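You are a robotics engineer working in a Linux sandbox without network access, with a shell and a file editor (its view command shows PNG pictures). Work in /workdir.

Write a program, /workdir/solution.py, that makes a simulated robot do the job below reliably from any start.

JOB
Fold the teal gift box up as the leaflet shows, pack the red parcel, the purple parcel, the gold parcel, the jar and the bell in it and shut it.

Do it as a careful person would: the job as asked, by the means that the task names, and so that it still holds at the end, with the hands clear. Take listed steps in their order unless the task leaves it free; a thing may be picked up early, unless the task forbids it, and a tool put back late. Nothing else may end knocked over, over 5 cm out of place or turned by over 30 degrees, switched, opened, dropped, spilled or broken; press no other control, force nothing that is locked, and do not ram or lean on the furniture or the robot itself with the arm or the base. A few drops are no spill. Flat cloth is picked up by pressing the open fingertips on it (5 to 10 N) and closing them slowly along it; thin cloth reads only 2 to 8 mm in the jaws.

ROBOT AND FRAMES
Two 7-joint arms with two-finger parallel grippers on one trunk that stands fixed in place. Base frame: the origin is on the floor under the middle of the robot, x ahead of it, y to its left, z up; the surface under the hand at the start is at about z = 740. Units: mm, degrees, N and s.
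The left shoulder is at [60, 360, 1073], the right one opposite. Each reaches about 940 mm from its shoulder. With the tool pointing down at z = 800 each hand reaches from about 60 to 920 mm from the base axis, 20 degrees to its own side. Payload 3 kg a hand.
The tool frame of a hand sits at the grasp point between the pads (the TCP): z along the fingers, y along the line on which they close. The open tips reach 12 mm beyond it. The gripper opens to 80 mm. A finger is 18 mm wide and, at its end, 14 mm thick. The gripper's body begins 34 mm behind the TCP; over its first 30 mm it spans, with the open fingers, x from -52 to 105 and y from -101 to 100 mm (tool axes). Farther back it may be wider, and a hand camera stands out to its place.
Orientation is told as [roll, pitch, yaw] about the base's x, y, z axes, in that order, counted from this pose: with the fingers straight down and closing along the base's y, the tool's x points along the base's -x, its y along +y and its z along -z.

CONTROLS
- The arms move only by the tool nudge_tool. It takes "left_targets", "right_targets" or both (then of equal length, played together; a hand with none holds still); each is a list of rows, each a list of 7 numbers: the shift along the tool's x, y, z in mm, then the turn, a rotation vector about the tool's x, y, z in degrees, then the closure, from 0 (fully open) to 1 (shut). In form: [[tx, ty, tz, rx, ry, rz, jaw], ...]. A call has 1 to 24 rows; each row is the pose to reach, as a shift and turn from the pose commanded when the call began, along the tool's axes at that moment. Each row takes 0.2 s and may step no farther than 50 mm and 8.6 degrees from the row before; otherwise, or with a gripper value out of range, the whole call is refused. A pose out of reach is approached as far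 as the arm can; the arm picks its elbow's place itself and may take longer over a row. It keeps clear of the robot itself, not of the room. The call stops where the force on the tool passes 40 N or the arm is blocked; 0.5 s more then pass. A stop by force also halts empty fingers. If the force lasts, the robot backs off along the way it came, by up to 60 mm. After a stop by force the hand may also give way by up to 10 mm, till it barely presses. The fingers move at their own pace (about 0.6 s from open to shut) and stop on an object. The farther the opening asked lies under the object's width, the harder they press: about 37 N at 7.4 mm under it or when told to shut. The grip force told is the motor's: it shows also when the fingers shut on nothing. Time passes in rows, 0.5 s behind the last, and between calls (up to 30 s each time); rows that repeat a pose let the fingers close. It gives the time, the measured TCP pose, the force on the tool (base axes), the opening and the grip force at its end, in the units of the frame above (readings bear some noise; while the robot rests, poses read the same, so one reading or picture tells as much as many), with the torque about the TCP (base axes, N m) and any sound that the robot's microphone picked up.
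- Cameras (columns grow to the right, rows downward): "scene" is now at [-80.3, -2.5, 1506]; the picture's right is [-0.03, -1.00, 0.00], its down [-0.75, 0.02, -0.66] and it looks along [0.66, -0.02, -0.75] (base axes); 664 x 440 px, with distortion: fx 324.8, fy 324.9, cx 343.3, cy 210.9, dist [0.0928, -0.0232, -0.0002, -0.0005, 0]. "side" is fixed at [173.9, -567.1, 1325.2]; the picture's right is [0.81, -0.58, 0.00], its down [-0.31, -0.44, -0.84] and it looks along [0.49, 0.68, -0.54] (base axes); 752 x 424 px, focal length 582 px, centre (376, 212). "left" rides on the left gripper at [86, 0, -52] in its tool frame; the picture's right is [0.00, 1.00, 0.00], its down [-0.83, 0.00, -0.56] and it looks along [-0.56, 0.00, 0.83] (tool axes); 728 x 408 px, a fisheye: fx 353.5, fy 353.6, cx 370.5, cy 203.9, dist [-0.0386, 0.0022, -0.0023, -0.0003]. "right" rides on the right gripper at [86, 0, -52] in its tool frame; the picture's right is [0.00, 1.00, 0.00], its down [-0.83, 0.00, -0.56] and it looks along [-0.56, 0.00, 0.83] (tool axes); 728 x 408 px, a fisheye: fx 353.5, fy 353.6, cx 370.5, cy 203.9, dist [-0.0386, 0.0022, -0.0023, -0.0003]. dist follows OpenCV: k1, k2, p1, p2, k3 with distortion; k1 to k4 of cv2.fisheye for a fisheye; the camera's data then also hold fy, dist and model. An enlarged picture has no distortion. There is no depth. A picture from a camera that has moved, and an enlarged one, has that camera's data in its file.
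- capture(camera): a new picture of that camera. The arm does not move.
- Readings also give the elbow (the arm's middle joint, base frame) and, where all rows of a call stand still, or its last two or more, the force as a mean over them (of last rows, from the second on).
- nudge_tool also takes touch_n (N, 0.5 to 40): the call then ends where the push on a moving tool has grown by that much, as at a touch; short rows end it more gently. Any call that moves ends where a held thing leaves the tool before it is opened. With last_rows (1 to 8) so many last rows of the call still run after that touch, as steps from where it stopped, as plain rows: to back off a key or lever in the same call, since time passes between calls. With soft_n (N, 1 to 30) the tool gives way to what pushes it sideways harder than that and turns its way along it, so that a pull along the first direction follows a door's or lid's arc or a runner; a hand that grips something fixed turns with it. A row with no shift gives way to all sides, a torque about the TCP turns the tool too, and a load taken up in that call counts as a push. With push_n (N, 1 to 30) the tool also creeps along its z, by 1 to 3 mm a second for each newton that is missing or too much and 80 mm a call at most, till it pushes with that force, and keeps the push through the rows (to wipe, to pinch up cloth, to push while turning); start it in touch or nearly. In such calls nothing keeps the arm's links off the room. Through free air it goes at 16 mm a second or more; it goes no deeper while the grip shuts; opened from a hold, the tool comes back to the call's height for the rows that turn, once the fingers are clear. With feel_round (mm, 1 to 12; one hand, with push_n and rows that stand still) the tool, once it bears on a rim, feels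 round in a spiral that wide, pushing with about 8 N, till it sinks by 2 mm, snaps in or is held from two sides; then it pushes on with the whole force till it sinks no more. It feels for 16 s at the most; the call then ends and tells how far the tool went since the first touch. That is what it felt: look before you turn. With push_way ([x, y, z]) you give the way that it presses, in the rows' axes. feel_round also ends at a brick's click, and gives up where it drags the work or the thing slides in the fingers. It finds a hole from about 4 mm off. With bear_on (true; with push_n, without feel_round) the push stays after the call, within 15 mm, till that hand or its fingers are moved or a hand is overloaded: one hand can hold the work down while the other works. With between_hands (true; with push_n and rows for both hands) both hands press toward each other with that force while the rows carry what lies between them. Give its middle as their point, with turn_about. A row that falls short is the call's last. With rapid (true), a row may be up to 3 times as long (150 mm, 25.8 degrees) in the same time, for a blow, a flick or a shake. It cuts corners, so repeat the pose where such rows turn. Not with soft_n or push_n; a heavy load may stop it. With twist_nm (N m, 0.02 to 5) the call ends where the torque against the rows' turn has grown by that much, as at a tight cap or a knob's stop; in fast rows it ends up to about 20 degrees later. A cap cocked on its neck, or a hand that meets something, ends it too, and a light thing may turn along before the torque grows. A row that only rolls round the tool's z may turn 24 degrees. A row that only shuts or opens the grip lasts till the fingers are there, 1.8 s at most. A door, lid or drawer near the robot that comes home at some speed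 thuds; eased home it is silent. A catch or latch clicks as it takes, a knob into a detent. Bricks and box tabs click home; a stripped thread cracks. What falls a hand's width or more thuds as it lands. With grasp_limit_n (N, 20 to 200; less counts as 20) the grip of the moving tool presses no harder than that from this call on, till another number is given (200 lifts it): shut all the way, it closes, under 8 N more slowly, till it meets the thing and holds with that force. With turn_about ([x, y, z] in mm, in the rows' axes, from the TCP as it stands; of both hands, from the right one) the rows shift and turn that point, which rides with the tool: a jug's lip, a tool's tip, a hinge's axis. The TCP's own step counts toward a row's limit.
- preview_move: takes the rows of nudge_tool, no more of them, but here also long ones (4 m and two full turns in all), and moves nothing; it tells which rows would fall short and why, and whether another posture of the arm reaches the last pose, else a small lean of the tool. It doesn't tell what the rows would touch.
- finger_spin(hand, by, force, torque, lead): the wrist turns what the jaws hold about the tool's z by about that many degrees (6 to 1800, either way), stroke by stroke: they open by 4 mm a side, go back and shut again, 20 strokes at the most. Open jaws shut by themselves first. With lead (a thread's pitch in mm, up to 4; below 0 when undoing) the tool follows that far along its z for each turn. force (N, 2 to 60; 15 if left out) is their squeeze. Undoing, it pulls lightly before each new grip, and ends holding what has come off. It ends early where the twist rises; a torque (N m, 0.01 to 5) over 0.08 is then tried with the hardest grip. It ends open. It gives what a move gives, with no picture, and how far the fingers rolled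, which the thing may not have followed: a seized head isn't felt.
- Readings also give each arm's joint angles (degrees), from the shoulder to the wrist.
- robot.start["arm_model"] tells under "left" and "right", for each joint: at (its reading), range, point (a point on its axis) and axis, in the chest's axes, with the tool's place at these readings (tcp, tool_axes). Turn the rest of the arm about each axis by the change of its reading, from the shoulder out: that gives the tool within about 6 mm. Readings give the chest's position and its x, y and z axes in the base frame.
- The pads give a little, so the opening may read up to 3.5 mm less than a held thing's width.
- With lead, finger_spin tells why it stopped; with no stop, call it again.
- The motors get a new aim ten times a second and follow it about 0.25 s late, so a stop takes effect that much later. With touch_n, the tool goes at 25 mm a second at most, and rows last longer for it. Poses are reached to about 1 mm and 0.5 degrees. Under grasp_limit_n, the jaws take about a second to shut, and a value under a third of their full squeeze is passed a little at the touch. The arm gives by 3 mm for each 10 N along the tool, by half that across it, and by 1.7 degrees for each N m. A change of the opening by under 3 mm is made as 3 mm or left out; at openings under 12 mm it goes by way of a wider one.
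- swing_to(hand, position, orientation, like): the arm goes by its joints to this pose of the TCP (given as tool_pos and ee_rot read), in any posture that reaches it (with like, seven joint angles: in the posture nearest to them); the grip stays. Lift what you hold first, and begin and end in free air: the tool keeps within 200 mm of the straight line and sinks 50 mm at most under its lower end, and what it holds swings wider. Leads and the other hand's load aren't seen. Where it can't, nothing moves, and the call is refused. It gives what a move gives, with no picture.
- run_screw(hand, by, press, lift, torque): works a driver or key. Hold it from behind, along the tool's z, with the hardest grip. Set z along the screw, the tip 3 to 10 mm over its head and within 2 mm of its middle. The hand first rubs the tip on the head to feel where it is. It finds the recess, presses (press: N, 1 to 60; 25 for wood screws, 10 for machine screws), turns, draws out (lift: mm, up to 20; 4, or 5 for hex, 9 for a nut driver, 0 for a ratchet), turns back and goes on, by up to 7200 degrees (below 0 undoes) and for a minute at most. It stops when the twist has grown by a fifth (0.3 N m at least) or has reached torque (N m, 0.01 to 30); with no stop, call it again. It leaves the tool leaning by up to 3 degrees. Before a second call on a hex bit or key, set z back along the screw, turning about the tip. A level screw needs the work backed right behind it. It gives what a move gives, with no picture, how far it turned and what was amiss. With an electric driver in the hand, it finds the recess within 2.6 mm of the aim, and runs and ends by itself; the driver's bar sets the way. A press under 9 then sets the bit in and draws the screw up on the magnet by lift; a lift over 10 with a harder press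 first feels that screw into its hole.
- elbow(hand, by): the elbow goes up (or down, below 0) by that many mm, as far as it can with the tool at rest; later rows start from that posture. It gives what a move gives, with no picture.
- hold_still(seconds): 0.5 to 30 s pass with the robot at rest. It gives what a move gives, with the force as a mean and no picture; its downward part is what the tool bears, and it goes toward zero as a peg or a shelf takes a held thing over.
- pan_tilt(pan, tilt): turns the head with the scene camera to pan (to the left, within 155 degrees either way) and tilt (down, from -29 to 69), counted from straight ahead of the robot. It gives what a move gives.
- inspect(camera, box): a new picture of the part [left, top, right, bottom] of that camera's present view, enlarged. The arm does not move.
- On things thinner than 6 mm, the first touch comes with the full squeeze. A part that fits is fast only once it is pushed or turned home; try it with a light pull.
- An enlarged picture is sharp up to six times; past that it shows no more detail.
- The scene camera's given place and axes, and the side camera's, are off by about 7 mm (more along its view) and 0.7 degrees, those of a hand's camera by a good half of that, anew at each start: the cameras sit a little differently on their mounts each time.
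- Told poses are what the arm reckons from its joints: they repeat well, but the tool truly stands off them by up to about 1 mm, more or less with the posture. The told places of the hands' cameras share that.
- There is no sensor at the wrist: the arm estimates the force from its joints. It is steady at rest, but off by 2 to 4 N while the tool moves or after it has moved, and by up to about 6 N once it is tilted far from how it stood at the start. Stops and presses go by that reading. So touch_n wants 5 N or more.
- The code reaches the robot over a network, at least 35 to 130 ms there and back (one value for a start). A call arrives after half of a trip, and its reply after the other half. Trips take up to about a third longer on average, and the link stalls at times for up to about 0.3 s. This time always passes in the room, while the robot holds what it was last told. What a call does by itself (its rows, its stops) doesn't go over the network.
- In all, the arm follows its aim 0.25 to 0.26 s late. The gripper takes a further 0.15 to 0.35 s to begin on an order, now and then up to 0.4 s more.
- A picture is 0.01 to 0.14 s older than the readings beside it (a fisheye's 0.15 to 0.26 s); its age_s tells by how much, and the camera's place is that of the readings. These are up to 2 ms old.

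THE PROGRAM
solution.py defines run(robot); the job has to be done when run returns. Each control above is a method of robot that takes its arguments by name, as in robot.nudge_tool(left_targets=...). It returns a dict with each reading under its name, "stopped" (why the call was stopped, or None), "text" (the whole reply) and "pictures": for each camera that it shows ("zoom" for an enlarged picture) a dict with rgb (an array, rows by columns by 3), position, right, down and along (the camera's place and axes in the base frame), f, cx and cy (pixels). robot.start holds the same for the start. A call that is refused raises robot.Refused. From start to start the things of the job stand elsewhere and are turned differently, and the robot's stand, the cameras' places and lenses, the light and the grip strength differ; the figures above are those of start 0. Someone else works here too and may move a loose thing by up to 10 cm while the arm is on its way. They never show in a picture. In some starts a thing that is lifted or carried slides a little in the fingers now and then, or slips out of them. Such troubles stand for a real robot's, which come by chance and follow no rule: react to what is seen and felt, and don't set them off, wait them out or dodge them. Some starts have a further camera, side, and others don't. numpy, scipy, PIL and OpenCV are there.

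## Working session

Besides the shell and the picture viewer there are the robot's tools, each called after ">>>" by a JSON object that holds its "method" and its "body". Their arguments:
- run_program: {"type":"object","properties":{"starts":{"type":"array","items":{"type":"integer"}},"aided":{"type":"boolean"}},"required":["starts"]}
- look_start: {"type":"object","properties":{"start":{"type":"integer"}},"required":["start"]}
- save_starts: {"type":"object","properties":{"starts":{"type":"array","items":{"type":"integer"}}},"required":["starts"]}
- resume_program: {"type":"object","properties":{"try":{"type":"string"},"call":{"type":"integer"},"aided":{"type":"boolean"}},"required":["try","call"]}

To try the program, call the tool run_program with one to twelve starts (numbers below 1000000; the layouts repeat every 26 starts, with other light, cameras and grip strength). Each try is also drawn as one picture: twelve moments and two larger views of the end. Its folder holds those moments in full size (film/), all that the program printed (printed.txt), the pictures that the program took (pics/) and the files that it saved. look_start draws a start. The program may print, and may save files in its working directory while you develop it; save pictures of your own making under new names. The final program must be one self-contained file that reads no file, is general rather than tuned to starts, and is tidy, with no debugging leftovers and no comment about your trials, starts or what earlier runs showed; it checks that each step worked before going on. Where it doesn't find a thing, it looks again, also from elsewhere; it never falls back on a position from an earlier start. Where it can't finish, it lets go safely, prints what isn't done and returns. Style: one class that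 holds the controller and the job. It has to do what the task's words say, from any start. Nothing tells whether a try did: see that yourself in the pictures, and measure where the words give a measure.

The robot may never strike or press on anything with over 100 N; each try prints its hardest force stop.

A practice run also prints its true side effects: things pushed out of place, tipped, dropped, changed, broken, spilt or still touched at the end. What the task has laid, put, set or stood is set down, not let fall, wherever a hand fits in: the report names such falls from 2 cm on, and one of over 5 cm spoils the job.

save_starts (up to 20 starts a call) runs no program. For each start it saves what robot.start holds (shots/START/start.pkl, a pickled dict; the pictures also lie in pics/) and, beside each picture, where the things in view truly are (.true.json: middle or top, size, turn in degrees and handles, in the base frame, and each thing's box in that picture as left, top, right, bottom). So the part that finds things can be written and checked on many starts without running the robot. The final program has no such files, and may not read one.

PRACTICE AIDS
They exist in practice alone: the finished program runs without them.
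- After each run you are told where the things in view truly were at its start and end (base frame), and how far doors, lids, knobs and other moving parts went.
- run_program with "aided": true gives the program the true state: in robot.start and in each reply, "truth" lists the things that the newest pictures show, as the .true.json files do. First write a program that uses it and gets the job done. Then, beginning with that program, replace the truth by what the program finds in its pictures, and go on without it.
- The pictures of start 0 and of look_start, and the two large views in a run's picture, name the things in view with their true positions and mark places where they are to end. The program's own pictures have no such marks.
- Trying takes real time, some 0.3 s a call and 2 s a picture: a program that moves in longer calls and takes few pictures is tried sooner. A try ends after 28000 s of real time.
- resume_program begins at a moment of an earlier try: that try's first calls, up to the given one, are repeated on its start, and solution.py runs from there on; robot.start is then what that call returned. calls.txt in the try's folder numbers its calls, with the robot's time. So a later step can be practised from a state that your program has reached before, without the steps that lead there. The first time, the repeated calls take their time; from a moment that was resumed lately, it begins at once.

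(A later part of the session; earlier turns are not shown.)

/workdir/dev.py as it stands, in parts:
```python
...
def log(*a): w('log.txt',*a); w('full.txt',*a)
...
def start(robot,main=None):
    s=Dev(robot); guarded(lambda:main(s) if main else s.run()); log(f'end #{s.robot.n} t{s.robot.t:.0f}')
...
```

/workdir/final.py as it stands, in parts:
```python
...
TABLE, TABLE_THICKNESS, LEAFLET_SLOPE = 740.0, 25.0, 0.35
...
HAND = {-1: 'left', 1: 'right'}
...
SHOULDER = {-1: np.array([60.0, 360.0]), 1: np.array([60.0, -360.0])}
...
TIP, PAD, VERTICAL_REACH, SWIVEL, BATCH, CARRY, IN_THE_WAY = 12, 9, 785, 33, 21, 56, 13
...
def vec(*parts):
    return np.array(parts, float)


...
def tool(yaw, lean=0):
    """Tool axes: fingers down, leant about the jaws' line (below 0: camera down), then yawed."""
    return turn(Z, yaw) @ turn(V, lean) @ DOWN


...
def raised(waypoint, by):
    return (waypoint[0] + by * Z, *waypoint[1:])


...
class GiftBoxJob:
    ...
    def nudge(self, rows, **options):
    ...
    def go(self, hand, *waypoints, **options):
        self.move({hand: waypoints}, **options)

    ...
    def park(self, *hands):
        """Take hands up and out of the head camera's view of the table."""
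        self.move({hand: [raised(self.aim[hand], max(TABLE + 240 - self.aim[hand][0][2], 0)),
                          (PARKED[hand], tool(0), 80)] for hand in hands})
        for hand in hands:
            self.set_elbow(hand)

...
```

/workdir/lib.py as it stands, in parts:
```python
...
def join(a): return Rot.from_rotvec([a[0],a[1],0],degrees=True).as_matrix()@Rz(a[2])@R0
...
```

```bash
cd /workdir; cat runs/085_start38/log.txt | cut -c1-1300
```

```text
red parcel 48.2 49.0/4 49.0/4 49.0/3 | 49.0/4 49.0/4 48.8/3 | 48.8/4 48.8/4 48.8/4 | 48.8/4 48.8/4 48.8/4 | 48.8/4 48.8/4 48.8/4 | 48.8/4 48.8/4 48.8/4 | 48.8/4 48.8/4 48.8/4 | 48.8/4 48.8/4 48.8/4 | 48.8/4 48.8/4 48.8/4 | 48.8/4 48.8/4 48.8/4 | 48.8/4 48.8/4 48.8/4 | 48.8/4 48.8/5 48.8/4 | 48.8/4 48.8/4 48.8/4 | 48.8/4 48.8/4 48.8/4 | 48.8/4 48.8/4 48.8/4 | 48.8/4 48.8/4 48.8/4 | 48.8/4 48.8/4 48.8/4 | 48.8/4 48.8/4 48.8/4 | 48.8/4 48.8/4 48.8/4 | 48.8/4 48.8/4 48.8/4 | 48.8/4 48.8/4 48.8/4 | 48.8/4 48.8/4 48.8/4 | 48.8/4 48.8/4 48.8/4 | 48.8/4 48.8/4 48.8/4 | 48.8/4 48.8/4 48.8/4
6.1s 70.0/0 (-0 0 1) strokes: 1 | fingers rolled: -6.0 [596.0, -86.0, 757.0]
6.4s 69.6/0 (0 -1 -0) strokes: 1 | fingers rolled: -6.0 [595.0, -87.0, 757.0]
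6.5s 67.9/0 (-0 0 0) strokes: 1 | fingers rolled: -6.0 [595.0, -87.0, 757.0]
purple parcel 0 
purple parcel 46 46.5/2 46.5/2 46.5/2 | 46.4/2 46.5/2 46.5/2 | 46.4/2 46.5/2 46.5/2 | 46.5/2 46.5/2 46.5/2 | 46.5/1 46.4/2 46.4/2 | 46.4/2 46.5/2 46.5/2 | 46.4/2 46.4/2 46.4/2 | 46.4/2 46.5/2 46.4/2 | 46.4/1 46.4/2 46.4/2 | 46.4/2 46.4/2 46.4/2 | 46.4/2 46.4/1 46.4/2 | 46.4/2 46.4/2 46.4/2 | 46.4/2 46.4/2 46.4/2 | 46.5/2 46.4/2 46.4/2 | 46.5/2 46.5/2 46.4/2 | 46.5/2 46.6/3 46.5/2 | 46.3/2 46.3/2 46.3/3 | 46.8/2 46.8/3 46.8/3 | 46.3/2 46.3/2 46.3/2 | 46.5/2 46.5/2 46.5/2 | 46.4/2 46.4/2 46.4/2 | 46.5/2 46.5/2 46.5/2 | 46.4/2 46.4/1 46.4/2 | 46.4/2 46.4/2 46.4/2 | 46.4/2 46.4/1 46.4/2 | 46.4/2 46.4/2 46.4/1 | 46.5/2 46.5/2 46.5/2 | 46.4/2 46.4/2 46.4/2 | 46.4/2 46.4/2 46.4/2 | 46.4/2 46.5/2 46.5/2 | 46.4/1 46.4/2 46.4/2 | 46.4/2 46.5/2 46.5/2 | 46.4/2 46.5/2 46.5/2 | 46.4/2 46.5/2 46.5/2 | 46.4/2 46.5/2 46.5/2 | 46.4/2 46.4/2 46.4/2 | 46.4/2 46.4/2 46.4/2 | 46.5/2 46.5/2 46.5/2 | 46.2/3 46.2/2 46.2/3 | 46.5/2 46.5/2 46.5/2
end #158 t372
```

```bash
cd /workdir; cat > solution.py <<'EOF'
import sys; sys.path.insert(0,'/workdir')
from dev import *
def main(s):
    s.park(*HAND); s.robot.capture(camera='scene'); rng=np.random.default_rng(1); r=s.robot.r
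    def series(name,wide,order,rows,count):
        def P(o,h=19,d=0,a=0):
            c=t0['centre']; R=tool((t0['yaw']+90)%180-90+a)
            return vec(c[0],c[1],TABLE+h+TIP)+d*R[:,1],R,o
        t0=s.robot.truth[name]
        if np.linalg.norm(P(0)[0][:2]-SHOULDER[1])>800: return
        s.go(1,P(70,150)); s.robot.capture(camera='right'); t0=s.robot.truth[name]; s.go(1,P(70,52),P(70,52)); s.robot.capture(camera='right'); t0=s.robot.truth[name]; s.go(1,P(70,52),P(70))
        lines=[]
        for i in range(count):
            d=rng.uniform(-1.5,1.5); a=rng.uniform(-1.5,1.5); p=P(0,19,d,a)[:2]
            s.go(1,(*p,wide),raised((*p,wide),1.2*rows))
            s.nudge({1:[raised((*p,order),1.2*k) for k in range(rows)][::-1]}); out=[s.state]
            s.nudge({1:[raised((*p,order),k) for k in (2,4,2,0.5)]}); out.append(s.state)
            lines.append(' '.join(f"{o['right_gripper_width']}/{o['right_grip_force']:.0f}" for o in out))
            if out[-1]['right_grip_force']<1: break
        log(name,wide,order,rows,' | '.join(lines))
        s.go(1,P(70),P(70),P(70,150))
    series('red parcel',80,47.6,1,25)
    series('purple parcel',60,47.6,1,25)
    series('gold parcel',60,47.6,3,25)
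def run(robot): start(robot,main)
EOF
```

```text
(no output)
```

>>> {"method": "run_program", "body": {"starts": [21], "aided": true}}

```text
start 21: the program ran to its end; ended at 58 s after 46 calls; force stops 0; side effects: wish parcel red broken; wish parcel purple broken; wish parcel gold broken; picture: runs/086_start21/film.png
truly, at the start (base frame, mm): teal gift box middle [656.0, 169.0, 741.0], turned -29.0 degrees; red parcel middle [548.0, -86.0, 757.0], turned 163.0 degrees; teal gift box inside top [657.0, 171.0, 743.0], turned -29.0 degrees; purple parcel middle [646.0, -215.0, 757.0], turned -10.0 degrees; gold parcel middle [792.0, -71.0, 757.0], turned -147.0 degrees; jar middle [526.0, -219.0, 756.0], turned -113.0 degrees; bell middle [684.0, -89.0, 757.0], turned 24.0 degrees; teal gift box left side middle [530.0, 238.0, 741.0], turned to 0.0 degrees (shut 90.0, open 0.0); teal gift box left back ear middle [576.0, 323.0, 741.0], turned to 0.0 degrees (shut 90.0, open 0.0); teal gift box left front ear middle [482.0, 151.0, 741.0], turned to -0.0 degrees (shut 90.0, open 0.0); teal gift box back wall middle [703.0, 254.0, 741.0], turned to -0.0 degrees (shut 90.0, open 0.0); teal gift box front wall middle [610.0, 84.0, 741.0], turned to -0.0 degrees (shut 90.0, open 0.0); teal gift box left lid wing middle [630.0, 401.0, 741.0], turned to 0.0 degrees (shut 90.0, open 0.0); teal gift box wall top middle [597.0, 62.0, 741.0], turned to -0.0 degrees (shut 90.0, open 0.0); teal gift box inner wall middle [585.0, 39.0, 741.0], turned to 0.0 degrees (shut 90.0, open 0.0); teal gift box lid middle [747.0, 334.0, 741.0], turned to 0.0 degrees (shut 90.0, open 0.0)
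truly, at the end (base frame, mm): teal gift box middle [656.0, 169.0, 741.0], turned -29.0 degrees; red parcel middle [547.0, -86.0, 757.0], turned 164.0 degrees; teal gift box inside top [657.0, 171.0, 743.0], turned -29.0 degrees; purple parcel middle [646.0, -215.0, 757.0], turned -12.0 degrees; gold parcel middle [793.0, -72.0, 757.0], turned -147.0 degrees; jar middle [526.0, -219.0, 756.0], turned -113.0 degrees; bell middle [684.0, -89.0, 757.0], turned 24.0 degrees; teal gift box right front ear middle [735.0, 13.0, 741.0], turned to -0.0 degrees (shut 90.0, open 0.0); teal gift box right side middle [783.0, 100.0, 741.0], turned to 0.0 degrees (shut 90.0, open 0.0); wish box leaflet middle [1004.0, 42.0, 873.0], turned -89.0 degrees; teal gift box inner wall middle [585.0, 39.0, 741.0], turned to 0.0 degrees (shut 90.0, open 0.0); teal gift box wall top middle [597.0, 62.0, 741.0], turned to -0.0 degrees (shut 90.0, open 0.0); teal gift box front wall middle [610.0, 84.0, 741.0], turned to -0.0 degrees (shut 90.0, open 0.0); rattle middle [523.0, 665.0, 780.0], turned -90.0 degrees; teal gift box right back ear middle [829.0, 184.0, 741.0], turned to 0.0 degrees (shut 90.0, open 0.0); red saddle middle [648.0, -345.0, 760.0], turned -5.0 degrees
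truly, parts that move: teal gift box left side turns from 90 (shut) to 0 (open) degrees: 0 at the start, 0 to 0 on the way, 0 at the end; teal gift box left back ear turns from 90 (shut) to 0 (open) degrees: 0 at the start, 0 to 0 on the way, 0 at the end; teal gift box left front ear turns from 90 (shut) to 0 (open) degrees: -0 at the start, -0 to -0 on the way, -0 at the end; teal gift box back wall turns from 90 (shut) to 0 (open) degrees: -0 at the start, -0 to -0 on the way, -0 at the end; teal gift box front wall turns from 90 (shut) to 0 (open) degrees: -0 at the start, -0 to -0 on the way, -0 at the end; teal gift box left lid wing turns from 90 (shut) to 0 (open) degrees: 0 at the start, 0 to 0 on the way, 0 at the end; teal gift box wall top turns from 90 (shut) to 0 (open) degrees: -0 at the start, -0 to -0 on the way, -0 at the end; teal gift box inner wall turns from 90 (shut) to 0 (open) degrees: 0 at the start, 0 to 0 on the way, 0 at the end
```

```bash
cd /workdir; cat runs/086_start21/log.txt | cut -c1-600
```

```text
  #12 - STOP stopped in row 2 (right hand): the held thing left the tool; the commanded pose is now the measured one
red parcel 80 47.6 1 47.8/13 47.2/0
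  #30 - STOP stopped in row 3 (right hand): the held thing left the tool; the commanded pose is now the measured one
purple parcel 60 47.6 1 48.7/6 48.7/5 | 48.2/8 48.2/8 | 48.6/5 48.6/5 | 47.9/14 43.1/21 | 47.3/1 47.3/0
  #44 - STOP stopped in row 3 (right hand): the held thing left the tool; the commanded pose is now the measured one
gold parcel 60 47.6 3 48.7/5 48.7/6 | 47.8/0 47.8/0
end #46 t58
```

```bash
cd /workdir && ls && wc -l src/*.py && cat solution.py
```

```text
__pycache__
arm.py
c2.py
c3.py
c4.py
c5.py
c6.py
can.py
dev.py
f
final.py
fold.py
lib.py
m
mock.py
p
pics
prim.py
q
runs
shots
solution.py
src
start0
tools
trace.pkl
view
  140 src/a_head.py
   21 src/b_init.py
  205 src/c_see.py
   91 src/d_table.py
  169 src/e_move.py
  100 src/f_find.py
  118 src/f_place.py
  175 src/g_sides.py
   97 src/h_front.py
  104 src/i_lid.py
  225 src/j_pack.py
  118 src/k_shut.py
   25 src/z_run.py
 1588 total
import sys; sys.path.insert(0,'/workdir')
from dev import *
def main(s):
    s.park(*HAND); s.robot.capture(camera='scene'); rng=np.random.default_rng(1); r=s.robot.r
    def series(name,wide,order,rows,count):
        def P(o,h=19,d=0,a=0):
            c=t0['centre']; R=tool((t0['yaw']+90)%180-90+a)
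            return vec(c[0],c[1],TABLE+h+TIP)+d*R[:,1],R,o
        t0=s.robot.truth[name]
        if np.linalg.norm(P(0)[0][:2]-SHOULDER[1])>800: return
        s.go(1,P(70,150)); s.robot.capture(camera='right'); t0=s.robot.truth[name]; s.go(1,P(70,52),P(70,52)); s.robot.capture(camera='right'); t0=s.robot.truth[name]; s.go(1,P(70,52),P(70))
        lines=[]
        for i in range(count):
            d=rng.uniform(-1.5,1.5); a=rng.uniform(-1.5,1.5); p=P(0,19,d,a)[:2]
            s.go(1,(*p,wide),raised((*p,wide),1.2*rows))
            s.nudge({1:[raised((*p,order),1.2*k) for k in range(rows)][::-1]}); out=[s.state]
            s.nudge({1:[raised((*p,order),k) for k in (2,4,2,0.5)]}); out.append(s.state)
            lines.append(' '.join(f"{o['right_gripper_width']}/{o['right_grip_force']:.0f}" for o in out))
            if out[-1]['right_grip_force']<1: break
        log(name,wide,order,rows,' | '.join(lines))
        s.go(1,P(70),P(70),P(70,150))
    series('red parcel',80,47.6,1,25)
    series('purple parcel',60,47.6,1,25)
    series('gold parcel',60,47.6,3,25)
def run(robot): start(robot,main)
```

```bash
cd /workdir && cat src/a_head.py src/b_init.py src/e_move.py src/j_pack.py
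```

```text
"""Fold the teal gift box, pack five presents into it and shut it.

Lengths are in mm and angles in degrees. The box frame has its origin on the table under the
middle of the box's base, u along the front wall, v toward the lid and z up. For the work the
blank is turned so that the lid points away from the robot; u then points to the robot's right.
A waypoint is (TCP position, tool axes, jaw opening) in the base frame.
"""
import re

import cv2
import numpy as np
from scipy.optimize import least_squares, minimize
from scipy.spatial.transform import Rotation

TABLE, TABLE_THICKNESS, LEAFLET_SLOPE = 740.0, 25.0, 0.35
CELL = 4
GRID = np.dstack(np.mgrid[100:1200:CELL, -600:900:CELL, TABLE:TABLE + 1][..., 0]).astype(float)
U, V, Z = np.eye(3)
DOWN = np.diag([-1.0, 1.0, -1.0])
HAND = {-1: 'left', 1: 'right'}
SIDE = {-1: 'left side', 1: 'right side'}
END = {-1: 'front', 1: 'back'}
SHOULDER = {-1: np.array([60.0, 360.0]), 1: np.array([60.0, -360.0])}
PARKED = {-1: np.array([480.0, 540.0, 1050.0]), 1: np.array([480.0, -540.0, 1050.0])}
TIP, PAD, VERTICAL_REACH, SWIVEL, BATCH, CARRY, IN_THE_WAY = 12, 9, 785, 33, 21, 56, 13
HAND_BODY = [(x, y, z) for y in range(-100, 101, 25) for x, z in ((-19, -35), (19, -35), (-30, -100), (30, -100))]
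HAND_BODY += [(x, y, z) for x in (-52, 108) for y in (-15, 15) for z in (-42, -80)]
CORNER_APPROACH = (45, 45), (10, 25), (6, 5), (6, 0)
# How back wall, lid, flap and wings may stand, from open to shut.
LID_STANCES = (40, 0, 60, 52), (66, 16, 60, 54), (80, 40, 60, 58), (87, 75, 80, 88), (87, 93, 86, 88)

SIDE_U, SIDE_HEIGHT, EAR_V = 121.5, 44.5, 71.0
FRONT_V, BACK_V, LID_V, FLAP_V = -74.0, 74.2, 119.3, 257.5
WING_U, WING_WIDTH = 116.4, 34.5

# Each panel: its parent and its outline on the flat blank, anticlockwise, the crease first.
PANELS = {
    'base': (None, [(-121.5, -74), (121.5, -74), (121.5, 74.2), (-121.5, 74.2)]),
    'front wall': ('base', [(121.5, -74), (-121.5, -74), (-121.5, -119), (121.5, -119)]),
    'wall top': ('front wall', [(118, -119), (-118, -119), (-118, -126), (118, -126)]),
    'inner wall': ('wall top', [(117.5, -126), (-117.5, -126), (-116, -168.5), (116, -168.5)]),
    'back wall': ('base', [(-121, 74.2), (121, 74.2), (121, 119.3), (-121, 119.3)]),
    'lid': ('back wall', [(-116.4, 119.3), (116.4, 119.3), (116.4, 257.5), (-116.4, 257.5)]),
    'flap': ('lid', [(-110.5, 257.5), (110.5, 257.5), (99.5, 294), (-99.5, 294)]),
    'right side': ('base', [(121.5, 71), (121.5, -71), (165.7, -71), (165.7, 71)]),
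    'right front ear': ('right side', [(164.5, -71), (124, -71), (124, -128.5), (154, -128.5),
                                       (164.5, -108)]),
    'right back ear': ('right side', [(124, 71), (164.5, 71), (164.5, 105), (154, 124.5),
                                      (124, 124.5)]),
    'right wing': ('lid', [(116.4, 250.5), (116.4, 126), (126, 130.5), (136, 141), (145, 153),
                           (152.5, 167), (152.5, 236)]),
}
PANELS.update({name.replace('right', 'left'): (parent.replace('right', 'left'),
                                               [(-u, v) for u, v in ring[1::-1] + ring[:1:-1]])
               for name, (parent, ring) in PANELS.items() if 'right' in name})


def check(condition, trouble):
    if not condition:
        raise RuntimeError(trouble)


def vec(*parts):
    return np.array(parts, float)


def sin(angle):
    return np.sin(np.radians(angle))


def cos(angle):
    return np.cos(np.radians(angle))


def unit(vectors):
    return vectors / np.linalg.norm(vectors, axis=-1, keepdims=True)


def turn(axis, angle):
    return Rotation.from_rotvec(np.radians(angle) * np.asarray(axis, float)).as_matrix()


def tool(yaw, lean=0):
    """Tool axes: fingers down, leant about the jaws' line (below 0: camera down), then yawed."""
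    return turn(Z, yaw) @ turn(V, lean) @ DOWN


def solid(*rings):
    """Points round a body of revolution, from (radius, height) pairs."""
    return np.array([(r * cos(a), r * sin(a), z) for r, z in rings for a in range(0, 360, 20)])


def raised(waypoint, by):
    return (waypoint[0] + by * Z, *waypoint[1:])


def patch(half_width, near, far, height):
    """Points that cover a level rectangle of the box frame."""
    return np.array([(u, v, height) for u in np.linspace(-half_width, half_width, 15)
                     for v in np.linspace(near, far, int((far - near) / 30) + 2)])


def beyond(value, low, high):
    """How far a value lies outside a range."""
    return abs(value - np.clip(value, low, high))


# Where the box should lie for each stage: the room that it and the hands need, how far in from
# the table's edge, the best x and y, and for points (hand, u, v) how far from that shoulder.
BLANK = patch(152, -170, 296, 0)
FOLDING = dict(zone=np.r_[BLANK, patch(245, -115, 115, 20)],
               depth=(60, 135), ideal=(490, 190),
               reach={(1, 0, 0): (0, 795), (-1, -105, -123): (225, 900),
                      (1, 90, -150): (385, 900)})
LIDDING = dict(zone=np.r_[patch(135, -90, 296, 0), patch(245, 100, 290, 30)],
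               depth=(45, 260), ideal=(490, 180),
               reach={(1, 0, 200): (0, 910), (-1, -400, 200): (0, 762)})
PACKING = dict(zone=np.r_[patch(155, -80, 100, 0), patch(215, 100, 250, 30),
                          patch(120, 200, 290, 170)],
               depth=(80, 260), ideal=(490, 150), reach={(1, 0, 6): (0, 780)})
SHUTTING = dict(zone=np.r_[patch(170, -130, 130, 0), patch(120, 200, 290, 150)],
                depth=(70, 260), ideal=(490, 190),
                reach={(1, 0, 0): (0, 815), (-1, 15, 85): (0, 675)})
# The open box as blocks that a hand keeps clear of: their middles (u, v) and half sizes.
BOX = {'left wall': ((-121.5, 0), (3, 76, 47)), 'right wall': ((121.5, 0), (3, 76, 47)),
       'front wall': ((0, -71), (123, 5, 47)), 'back wall': ((0, 85), (123, 15, 47)),
       'lid': ((0, 165), (142, 65, 165))}
PARCEL = np.array([(x, y, z) for x in (-49, 49) for y in (-23.5, 23.5) for z in (5, 33)], float)
# Each present: its shape; its hue, hue range and least saturation; its width where it is held,
# the fingertips' height there and the opening that holds it gently; in the box, the u
# where it comes down, the u to which it pushes, and its final u and v.
PRESENTS = {
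    'red parcel': (PARCEL, (0, 22, 0.55), (50, 19, 46), (-72, -72, -72, 6)),
    'purple parcel': (PARCEL, (300, 38, 0.45), (50, 19, 46), (-4, -10, -4, 6)),
    'gold parcel': (PARCEL, (41, 18, 0.56), (50, 19, 46), (65, 35.5, 73, 6)),
    'jar': (solid((18, 2), (19.5, 30), (18, 33)), (108, 48, 0.22), (41, 17, 37), (22, 22, 22, -19)),
    'bell': (solid((19, 2), (18, 9), (14, 19), (4, 33)), (38, 18, 0.55), (12, 26, 3), (22, 22, 22, 30)),
}


class GiftBoxJob:
    """Sees the box and the presents, moves the two arms and does the job."""

    def __init__(self, robot):
        self.robot = robot
        self.state = robot.start
        self.arms = {hand: robot.start['arm_model'][name] for hand, name in HAND.items()}
        self.aim = {hand: self.measured(hand) for hand in HAND}
        self.place = vec(0, 0, 0)
        self.angle = dict.fromkeys(PANELS, 0.0)
        self.support = {}
        self.things = {}
        self.packed = {}
        self.floor = dict.fromkeys(HAND, 1.0)
        self.overview = self.edge = self.table_end = None
        self.clicks = 0
        self.mount = {camera: np.zeros(6) for camera in ('scene', 'left', 'right')}
        self.outline = {name: np.array([(u, v, 0) for u, v in ring], float)
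                        for name, (_, ring) in PANELS.items()}
        self.rim = self.sample_rim()


    # ------------------------------------------------------------------ moving

    def reading(self, hand, name):
        return np.array(self.state[f'{HAND[hand]}_{name}'], float)

    def opening(self, hand):
        return float(self.reading(hand, 'gripper_width'))

    def squeeze(self, hand):
        return float(self.reading(hand, 'grip_force'))

    def measured(self, hand):
        axes = Rotation.from_euler('xyz', self.reading(hand, 'ee_rot'), degrees=True).as_matrix()
        return self.reading(hand, 'tool_pos'), axes @ DOWN, self.opening(hand)

    def at(self, point, axes, opening, way=U, reach=0, up=0):
        """The waypoint that brings a point of the hand to a point in the box frame.

        The hand's point lies `up` above the fingertips and `reach` from their middle, along
        whichever of the tool's x and y lies nearer to `way`.
        """
        along = way @ axes[:, :2]
        index = abs(along).argmax()
        offset = np.sign(along[index]) * reach * axes[:, index] + (TIP - up) * axes[:, 2]
        box = turn(Z, self.place[2])
        return vec(*self.place[:2], TABLE) + box @ (point - offset), box @ axes, opening

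    @staticmethod
    def tilt_and_yaw(hand, axes):
        """Tool axes as a tilt and a yaw, the yaw counted within that wrist's range."""
        axis = np.cross(axes[:, 2], Z)
        size = np.linalg.norm(axis)
        tilt = axis / max(size, 1e-9) * np.degrees(np.arctan2(size, -axes[2, 2]))
        level = turn(tilt, -1) @ axes @ DOWN
        least = 65 * hand - 175
        yaw = np.degrees(np.arctan2(level[1, 0], level[0, 0]))
        return vec(*tilt[:2], (yaw - least) % 360 + least)

    def between(self, hand, start, end, count):
        """Even steps from one waypoint to another; the jaws get their order at once."""
        ends = [np.r_[position, self.tilt_and_yaw(hand, axes)] for position, axes, _ in (start, end)]
        return [(part[:3], turn((*part[3:5], 0), 1) @ tool(part[5]), end[2])
                for part in np.linspace(*ends, count + 1)]

    def rows(self, ways, step, swing):
        """The hands' ways, cut into rows that are short enough and played together."""
        rows = {hand: [self.aim[hand]] for hand in ways}
        for ends in zip(*ways.values()):
            count = 1
            for hand, end in zip(ways, ends):
                turns = Rotation.from_matrix([axes for _, axes, _ in
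                                              self.between(hand, rows[hand][-1], end, 8)])
                rate = 8 * np.degrees((turns[:-1].inv() * turns[1:]).magnitude().max())
                length = np.linalg.norm(end[0] - rows[hand][-1][0])
                count = max(count, int(max(rate / swing, length / step) + 0.999))
            for hand, end in zip(ways, ends):
                rows[hand] += self.between(hand, rows[hand][-1], end, count)[1:]
        return {hand: row[1:] for hand, row in rows.items()}

    def nudge(self, rows, **options):
        targets = {}
        for hand, row in rows.items():
            origin, frame, _ = self.aim[hand]
            targets[f'{HAND[hand]}_targets'] = [
                np.r_[(position - origin) @ frame,
                      Rotation.from_matrix(frame.T @ axes).as_rotvec(degrees=True),
                      np.clip(1 - opening / 80, 0, 1)].tolist() for position, axes, opening in row]
        self.state = self.robot.nudge_tool(**targets, **options)
        self.clicks += self.state['text'].count('click')
        halted = self.state['stopped'] or 'short by' in self.state['text']
        for hand, row in rows.items():
            self.aim[hand] = (*self.measured(hand)[:2], row[-1][2]) if halted else row[-1]

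    def move(self, ways, step=40, swing=8.2, holding=False, **options):
        """Take each hand through its waypoints, all at the same pace.

        A stop is a trouble, unless card that was only being pushed has slid off the fingers.
        """
        rows = self.rows(ways, step, swing)
        while any(rows.values()):
            batch = {hand: row[:BATCH] for hand, row in rows.items()}
            self.nudge(batch, **options)
            stop, done = self.state['stopped'], BATCH
            if stop:
                check('left the tool' in stop and not holding, stop)
                done = max(int(re.search(r'\d+|$', stop).group() or 1) - 1, 1)
            else:
                check(all(np.linalg.norm(self.aim[hand][0] - row[-1][0]) < 15
                          for hand, row in batch.items()), 'a pose is out of reach')
            rows = self.rows({hand: row[done:] for hand, row in rows.items()}, step, swing + 0.2)

    def go(self, hand, *waypoints, **options):
        self.move({hand: waypoints}, **options)

    def lower(self, hand, waypoint):
        """Feel down to a waypoint; tells how far over it the hand has met something.

        The force reading wavers in motion, so a touch counts only if it comes twice at one height.
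        """
        met = np.inf
        while True:
            self.nudge(self.rows({hand: [waypoint]}, 3, 8), touch_n=9)
            over, stop = self.aim[hand][0][2] - waypoint[0][2], self.state['stopped']
            check('left the tool' not in (stop or ''), stop)
            if not stop or over < 1 or met - over < 2:
                return max(over, 0)
            met = over

    def wait(self, seconds):
        self.state = self.robot.hold_still(seconds=seconds)

    def rise(self, hand, height):
        position = self.aim[hand][0]
        self.go(hand, raised(self.aim[hand], max(TABLE + height - position[2], 0)))

    def set_elbow(self, hand, swivel=0):
        """Stand an elbow upright or swing it outward by an angle, while the hand stays."""
        position, axes, _ = self.aim[hand]
        arm, joints = self.arms[hand], self.reading(hand, 'joint angles')

        def misfit(angles):
            frame, shift, points = np.eye(3), vec(*self.state['chest position']), []
            for point, axis, change in zip(arm['point'], arm['axis'], angles - arm['at']):
                points.append(frame @ point + shift)
                frame = frame @ turn(axis, change)
                shift = points[-1] - frame @ point
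            line = unit(points[4] - points[0])
            aside = turn(line, hand * swivel) @ unit(np.cross(line, Z))
            return np.r_[frame @ arm['tcp'] + shift - position, (points[3] - points[0]) @ aside / 5,
                         200 * (frame @ np.transpose(arm['tool_axes']) - axes).ravel()]

        way = position[:2] - SHOULDER[hand]
        heading = hand * np.degrees(np.arctan2(way[1], way[0]))
        seed = vec(heading - 1.6 * swivel, 10 + swivel, 2 * swivel, joints[3], -swivel, 55, 0)
        seed[6] = min(range(-200, 120, 20), key=lambda roll: abs(misfit(np.r_[seed[:6], roll])).sum())
        like = least_squares(misfit, seed, bounds=np.transpose(arm['range']), max_nfev=25).x
        if abs(like - joints).max() > 12:
            orientation = Rotation.from_matrix(axes @ DOWN).as_euler('xyz', degrees=True)
            self.state = self.robot.swing_to(hand=HAND[hand], position=position.tolist(),
                                             orientation=orientation.tolist(), like=like.tolist())

    def park(self, *hands):
        """Take hands up and out of the head camera's view of the table."""
        self.move({hand: [raised(self.aim[hand], max(TABLE + 240 - self.aim[hand][0][2], 0)),
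                          (PARKED[hand], tool(0), 80)] for hand in hands})
        for hand in hands:
            self.set_elbow(hand)

    def back_off(self, *hands):
        """Loosen the grips and draw the hands out of the work."""
        for hand in hands:
            position, axes, opening = self.measured(hand)
            if position[2] < TABLE + 280:
                loose = position + 2 * Z, axes, min(opening + 8, 80)
                self.aim[hand] = position, axes, opening
                drawn = (position - 45 * axes[:, 2] + 25 * Z, *loose[1:])
                self.nudge(self.rows({hand: [loose] * 3 + [drawn, raised(drawn, 50)]}, 20, 8))
                self.aim[hand] = self.measured(hand)

    def attempt(self, step, *arguments):
        """Run a step; if it goes wrong, say so and back off."""
        try:
            step(*arguments)
        except (RuntimeError, self.robot.Refused) as trouble:
            print(f'{step.__name__}: {trouble}')
            self.back_off(*HAND)
            return False
        return True

    # ------------------------------------------------------------------ packing

    def region(self, centre=(0, 0), radius=np.inf):
        """The part of the table where a present may be, within a radius of a point."""
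        return ((GRID[..., 0] > self.edge) & (GRID[..., 1] > self.table_end + 10)
                & (self.clearance(GRID, [*BOX, *PRESENTS]) > 10)
                & (np.linalg.norm(GRID[..., :2] - centre, axis=-1) < radius))

    def search_presents(self):
        """Note where the presents that are still to be packed show in a new overview."""
        self.overview = self.take('scene')
        for name in PRESENTS:
            if name not in self.packed:
                self.see_present(name, self.overview, self.region())

    def see_present(self, name, view, region):
        """Look for a present in a part of the table; tells how far it is from its noted place."""
        place = self.search_present(name, view, region)
        if place is None:
            return np.inf
        noted = self.things.get(name, [place])[0]
        self.note_present(name, place)
        swing = abs((place[2] - noted[2] + 90) % 180 - 90) * ('parcel' in name)
        return np.hypot(np.linalg.norm(place[:2] - noted[:2]), swing)

    def note_box(self):
        """Note the open box and what it holds among the things that stand on the table."""
        def spot(u, v, yaw=0):
            return vec(*self.at(vec(u, v, 0), DOWN, 0)[0][:2], self.place[2] + yaw)

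        for name, (middle, half) in BOX.items():
            self.things[name] = spot(*middle), vec(*half), 0
        for name, middle in self.packed.items():
            self.note_present(name, spot(*middle, 90))

    def seek(self, name):
        """Make sure that a present has a noted place; if need be, scan the table with a hand."""
        for y in (-100, 100, 300):
            if name not in self.things:
                hand = 1 if y < 200 else -1
                self.go(hand, *[(self.reachable(hand, vec(self.edge + 200, y, TABLE + 300)),
                                 tool(0, 15), 80)] * 2)
                self.see_present(name, self.take(HAND[hand]), self.region())
                self.park(hand)
        check(name in self.things, f'the {name} is not found')

    def hover_present(self, hand, name):
        """Bring a hand over a present and measure it from there."""
        self.rise(hand, 150)
        for height in (150, 150, 260, 150):
            noted = self.things[name][0][:2]
            over = self.reachable(hand, vec(*noted, TABLE + height))
            self.go(hand, *[(over, tool(self.grasp_yaws(hand, name)[0]), 80)] * 2)
            off = self.see_present(name, self.take(HAND[hand]), self.region(noted, height + 20))
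            if off < 30 and height < 200:
                return
        del self.things[name]
        check(False, f'the {name} is not where it was seen')

    def grasp_yaws(self, hand, name):
        """The yaws at which a hand can take a present, the handiest first."""
        place = self.things[name][0]
        way = place[:2] - SHOULDER[hand]
        handy = np.degrees(np.arctan2(way[1], way[0])) + 10 * hand
        if 'parcel' in name:
            return [handy + (place[2] - handy + 90) % 180 - 90]
        return [handy + hand * offset for offset in (30, 50, 10, 70, -10, 90, -30, -50, -70)]

    @staticmethod
    def hand_points(position, axes, opening):
        fingers = [(x, side * (opening / 2 + out), z) for x in (-9, 0, 9) for side in (-1, 1)
                   for out, z in ((0, TIP), (7, TIP), (14.5, TIP), (16, -6), (26, -23))]
        return np.r_[fingers, HAND_BODY] @ axes.T + position

    def plan_grasp(self, hand, name):
        """The grasp that keeps best clear of other things, and its shift from the present's middle.

        At the end of its reach the hand leans outward and takes a parcel by its nearer end.
        """
        place = self.things[name][0]
        width, height, _ = PRESENTS[name][2]

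        def grasp(yaw, shift, slack):
            point = vec(*place[:2], TABLE + height) + shift * vec(cos(yaw), sin(yaw), 0)
            way = np.r_[point[:2] - SHOULDER[hand], 0]
            lean = max(np.linalg.norm(way) - VERTICAL_REACH, 0) / 2.9
            axes = turn(unit(np.cross(way, Z)), min(lean, 26)) @ tool(yaw)
            waypoint = point - TIP * axes[:, 2], axes, width + slack
            room = self.clearance(self.hand_points(*waypoint), [name]).min()
            return min(room, 8) + slack / 5 - abs(shift) / 6 - lean / 2, waypoint, shift

        shifts = (0, -15, 15, -32) if 'parcel' in name else (0,)
        return max((grasp(yaw, shift, slack) for yaw in self.grasp_yaws(hand, name)
                    for shift in shifts for slack in (22, 16, 10)), key=lambda plan: plan[0])[1:]

    def check_hold(self, hand, name):
        check(abs(self.opening(hand) - PRESENTS[name][2][0] + 1) < 4 and self.squeeze(hand) > 2.5,
              f'the {name} is not in the grip')

    def pick(self, hand, name, grasp):
        """Close gently on a present and lift it over the height of the box's walls."""
        width, height, gentle = PRESENTS[name][2]
        noted = self.things[name][0]
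        self.go(hand, raised(grasp, 70), *[raised(grasp, 52 - height)] * 2)
        check(self.see_present(name, self.take(HAND[hand]), self.region(noted[:2], 60)) < 9,
              f'the {name} has been moved')
        self.note_present(name, noted)
        check(self.lower(hand, grasp) < 6, f'a finger has met something beside the {name}')
        held = *grasp[:2], gentle
        self.go(hand, *[(*grasp[:2], width + 6)] * 2)
        self.go(hand, held, held, held)
        self.check_hold(hand, name)
        self.go(hand, raised(held, 6), raised(held, 25), raised(held, CARRY), holding=True)
        self.check_hold(hand, name)

    def fetch(self, name):
        """Pick a present up with the hand that reaches it; tells that hand and its grip's shift."""
        self.seek(name)
        place = self.things[name][0]
        farthest = VERTICAL_REACH if place[1] > self.place[1] else 950
        hand = 1 if 310 < np.linalg.norm(place[:2] - SHOULDER[1]) < farthest else -1
        if hand < 0:
            self.park(1)
        self.hover_present(hand, name)
        grasp, shift = self.plan_grasp(hand, name)
        self.pick(hand, name, grasp)
        return hand, shift

    def set_aside(self, name, hand, shift, zone, goal):
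        """Set a held present on a free spot, out of the box's way and handy for the right hand."""
        position, axes, gentle = self.aim[hand]
        width, height, _ = PRESENTS[name][2]
        yaw = self.tilt_and_yaw(hand, axes)[2]
        offset = height * Z + shift * vec(cos(yaw), sin(yaw), 0) - TIP * axes[:, 2]
        spots = GRID[::3, ::3].reshape(-1, 3)
        right, own = (beyond(np.linalg.norm(spots[:, :2] - SHOULDER[side], axis=1), 370, 750)
                      for side in (1, hand))
        free = (own == 0) & (spots[:, 0] > self.edge + 65) & (spots[:, 1] > self.table_end + 60)
        check(free.any(), f'there is no room for the {name}')
        spots, right = spots[free], right[free]
        self.note_present(name, vec(0, 0, yaw))
        taken = np.vstack([*self.laid_at(zone, [goal]),
                           *self.laid_at(BLANK, np.linspace(self.place, goal, 4))])
        outline = np.r_[self.hand_points(offset, axes, width + 16), self.body(name, (0, 0, yaw)) - TABLE * Z]
        room = np.minimum(self.gap(name, taken + TABLE * Z - spots[:, None]).min(1),
                          self.clearance(outline + spots[:, None], [name]).min(1))
        cost = 2 * right + np.linalg.norm(spots - position, axis=1) / 5 - 10 * np.minimum(room, 28)
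        spot = spots[cost.argmin()]
        self.note_present(name, vec(*spot[:2], yaw))
        held = spot + offset, axes, gentle
        self.go(hand, raised(held, CARRY), raised(held, 18), step=25, holding=True)
        self.lower(hand, held)
        loose = *self.aim[hand][:2], width + 16
        self.go(hand, loose, loose, loose, raised(loose, 90))

    def put(self, name, shift):
        """Set the held present down in the box; a parcel first pushes its neighbours along.

        Tells whether the box was in its place and the present found room.
        """
        _, _, (width, height, gentle), (down, push, u, v) = PRESENTS[name]
        axes = tool(90 if 'parcel' in name else 180)

        def pose(u, up, opening=gentle, v=v + shift):
            return self.at(vec(u, v, height + 3 + up), axes, opening)

        while self.stretch(1, down, v, self.place) > VERTICAL_REACH + 5 and down < 0:
            down = push = u = down + 4
        if name == 'purple parcel':
            down = max(down, self.packed['red parcel'][0] + 68)
        self.go(1, pose(230, CARRY - 3, v=-10), pose(max(down, 40), CARRY - 3, v=-10), holding=True)
        if self.look() > 25:
            return False
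        self.go(1, pose(down, CARRY - 3, v=-10), pose(down, CARRY - 9), holding=True)
        if self.look() > 9:
            return False
        over = self.lower(1, pose(down, 3))
        if over > 13:
            self.go(1, pose(down, CARRY - 3), holding=True)
            return False
        height += over + 3 * (over > 1)
        self.go(1, pose(down, 3), pose(push, 3), step=6, holding=True)
        self.go(1, pose(u, 3), pose(u, 0), pose(u, -0.5), step=12, holding=True)
        self.check_hold(1, name)
        free = u - 1.5 * np.sign(u) * (abs(u) > 50)
        self.go(1, *[pose(free, up, width + 5) for up in (0, 0, 0, 20, 70)])
        for other, (other_u, other_v) in self.packed.items():
            if 'parcel' in name and other_u < down:
                self.packed[other] = min(other_u, push - 50 * (1 + ('red' in other and 'gold' in name))), other_v
        self.packed[name] = u, v
        return True

    def pack(self, name):
        """Take one present from wherever it lies to its place in the box."""
        for _ in range(3):
            hand, shift = self.fetch(name)
            if hand > 0 and self.aim[1][1][2, 2] < -cos(2):
                break
            self.set_aside(name, hand, shift, PACKING['zone'], self.place)
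            if hand < 0:
                self.park(-1)
        else:
            check(False, f'the {name} stays out of reach')
        position, axes, gentle = self.aim[1]
        u, v, _ = (position - vec(*self.place[:2], 0)) @ turn(Z, self.place[2])
        if u < 255 and v > 80:
            self.go(1, (self.at(vec(255, v, 0), DOWN, 0)[0] * (1, 1, 0) + position * Z, axes, gentle), holding=True)
        if not self.put(name, shift):
            self.note_box()
            self.set_aside(name, 1, shift, PACKING['zone'], self.place)
            check(False, f'the {name} has found no room in the box')
        self.note_box()
        inside = self.see_present(name, self.take('right'), self.region(self.things[name][0][:2], 40))
        self.go(1, self.at(vec(230, -10, 130), tool(120), 60))
        if inside > 25:
            del self.packed[name]
            check(False, f'the {name} is not seen in its place')

    def pack_presents(self):
        self.settle(PACKING)
        self.note_box()
        for name in PRESENTS:
            if name not in self.packed:
                self.pack(name)
```

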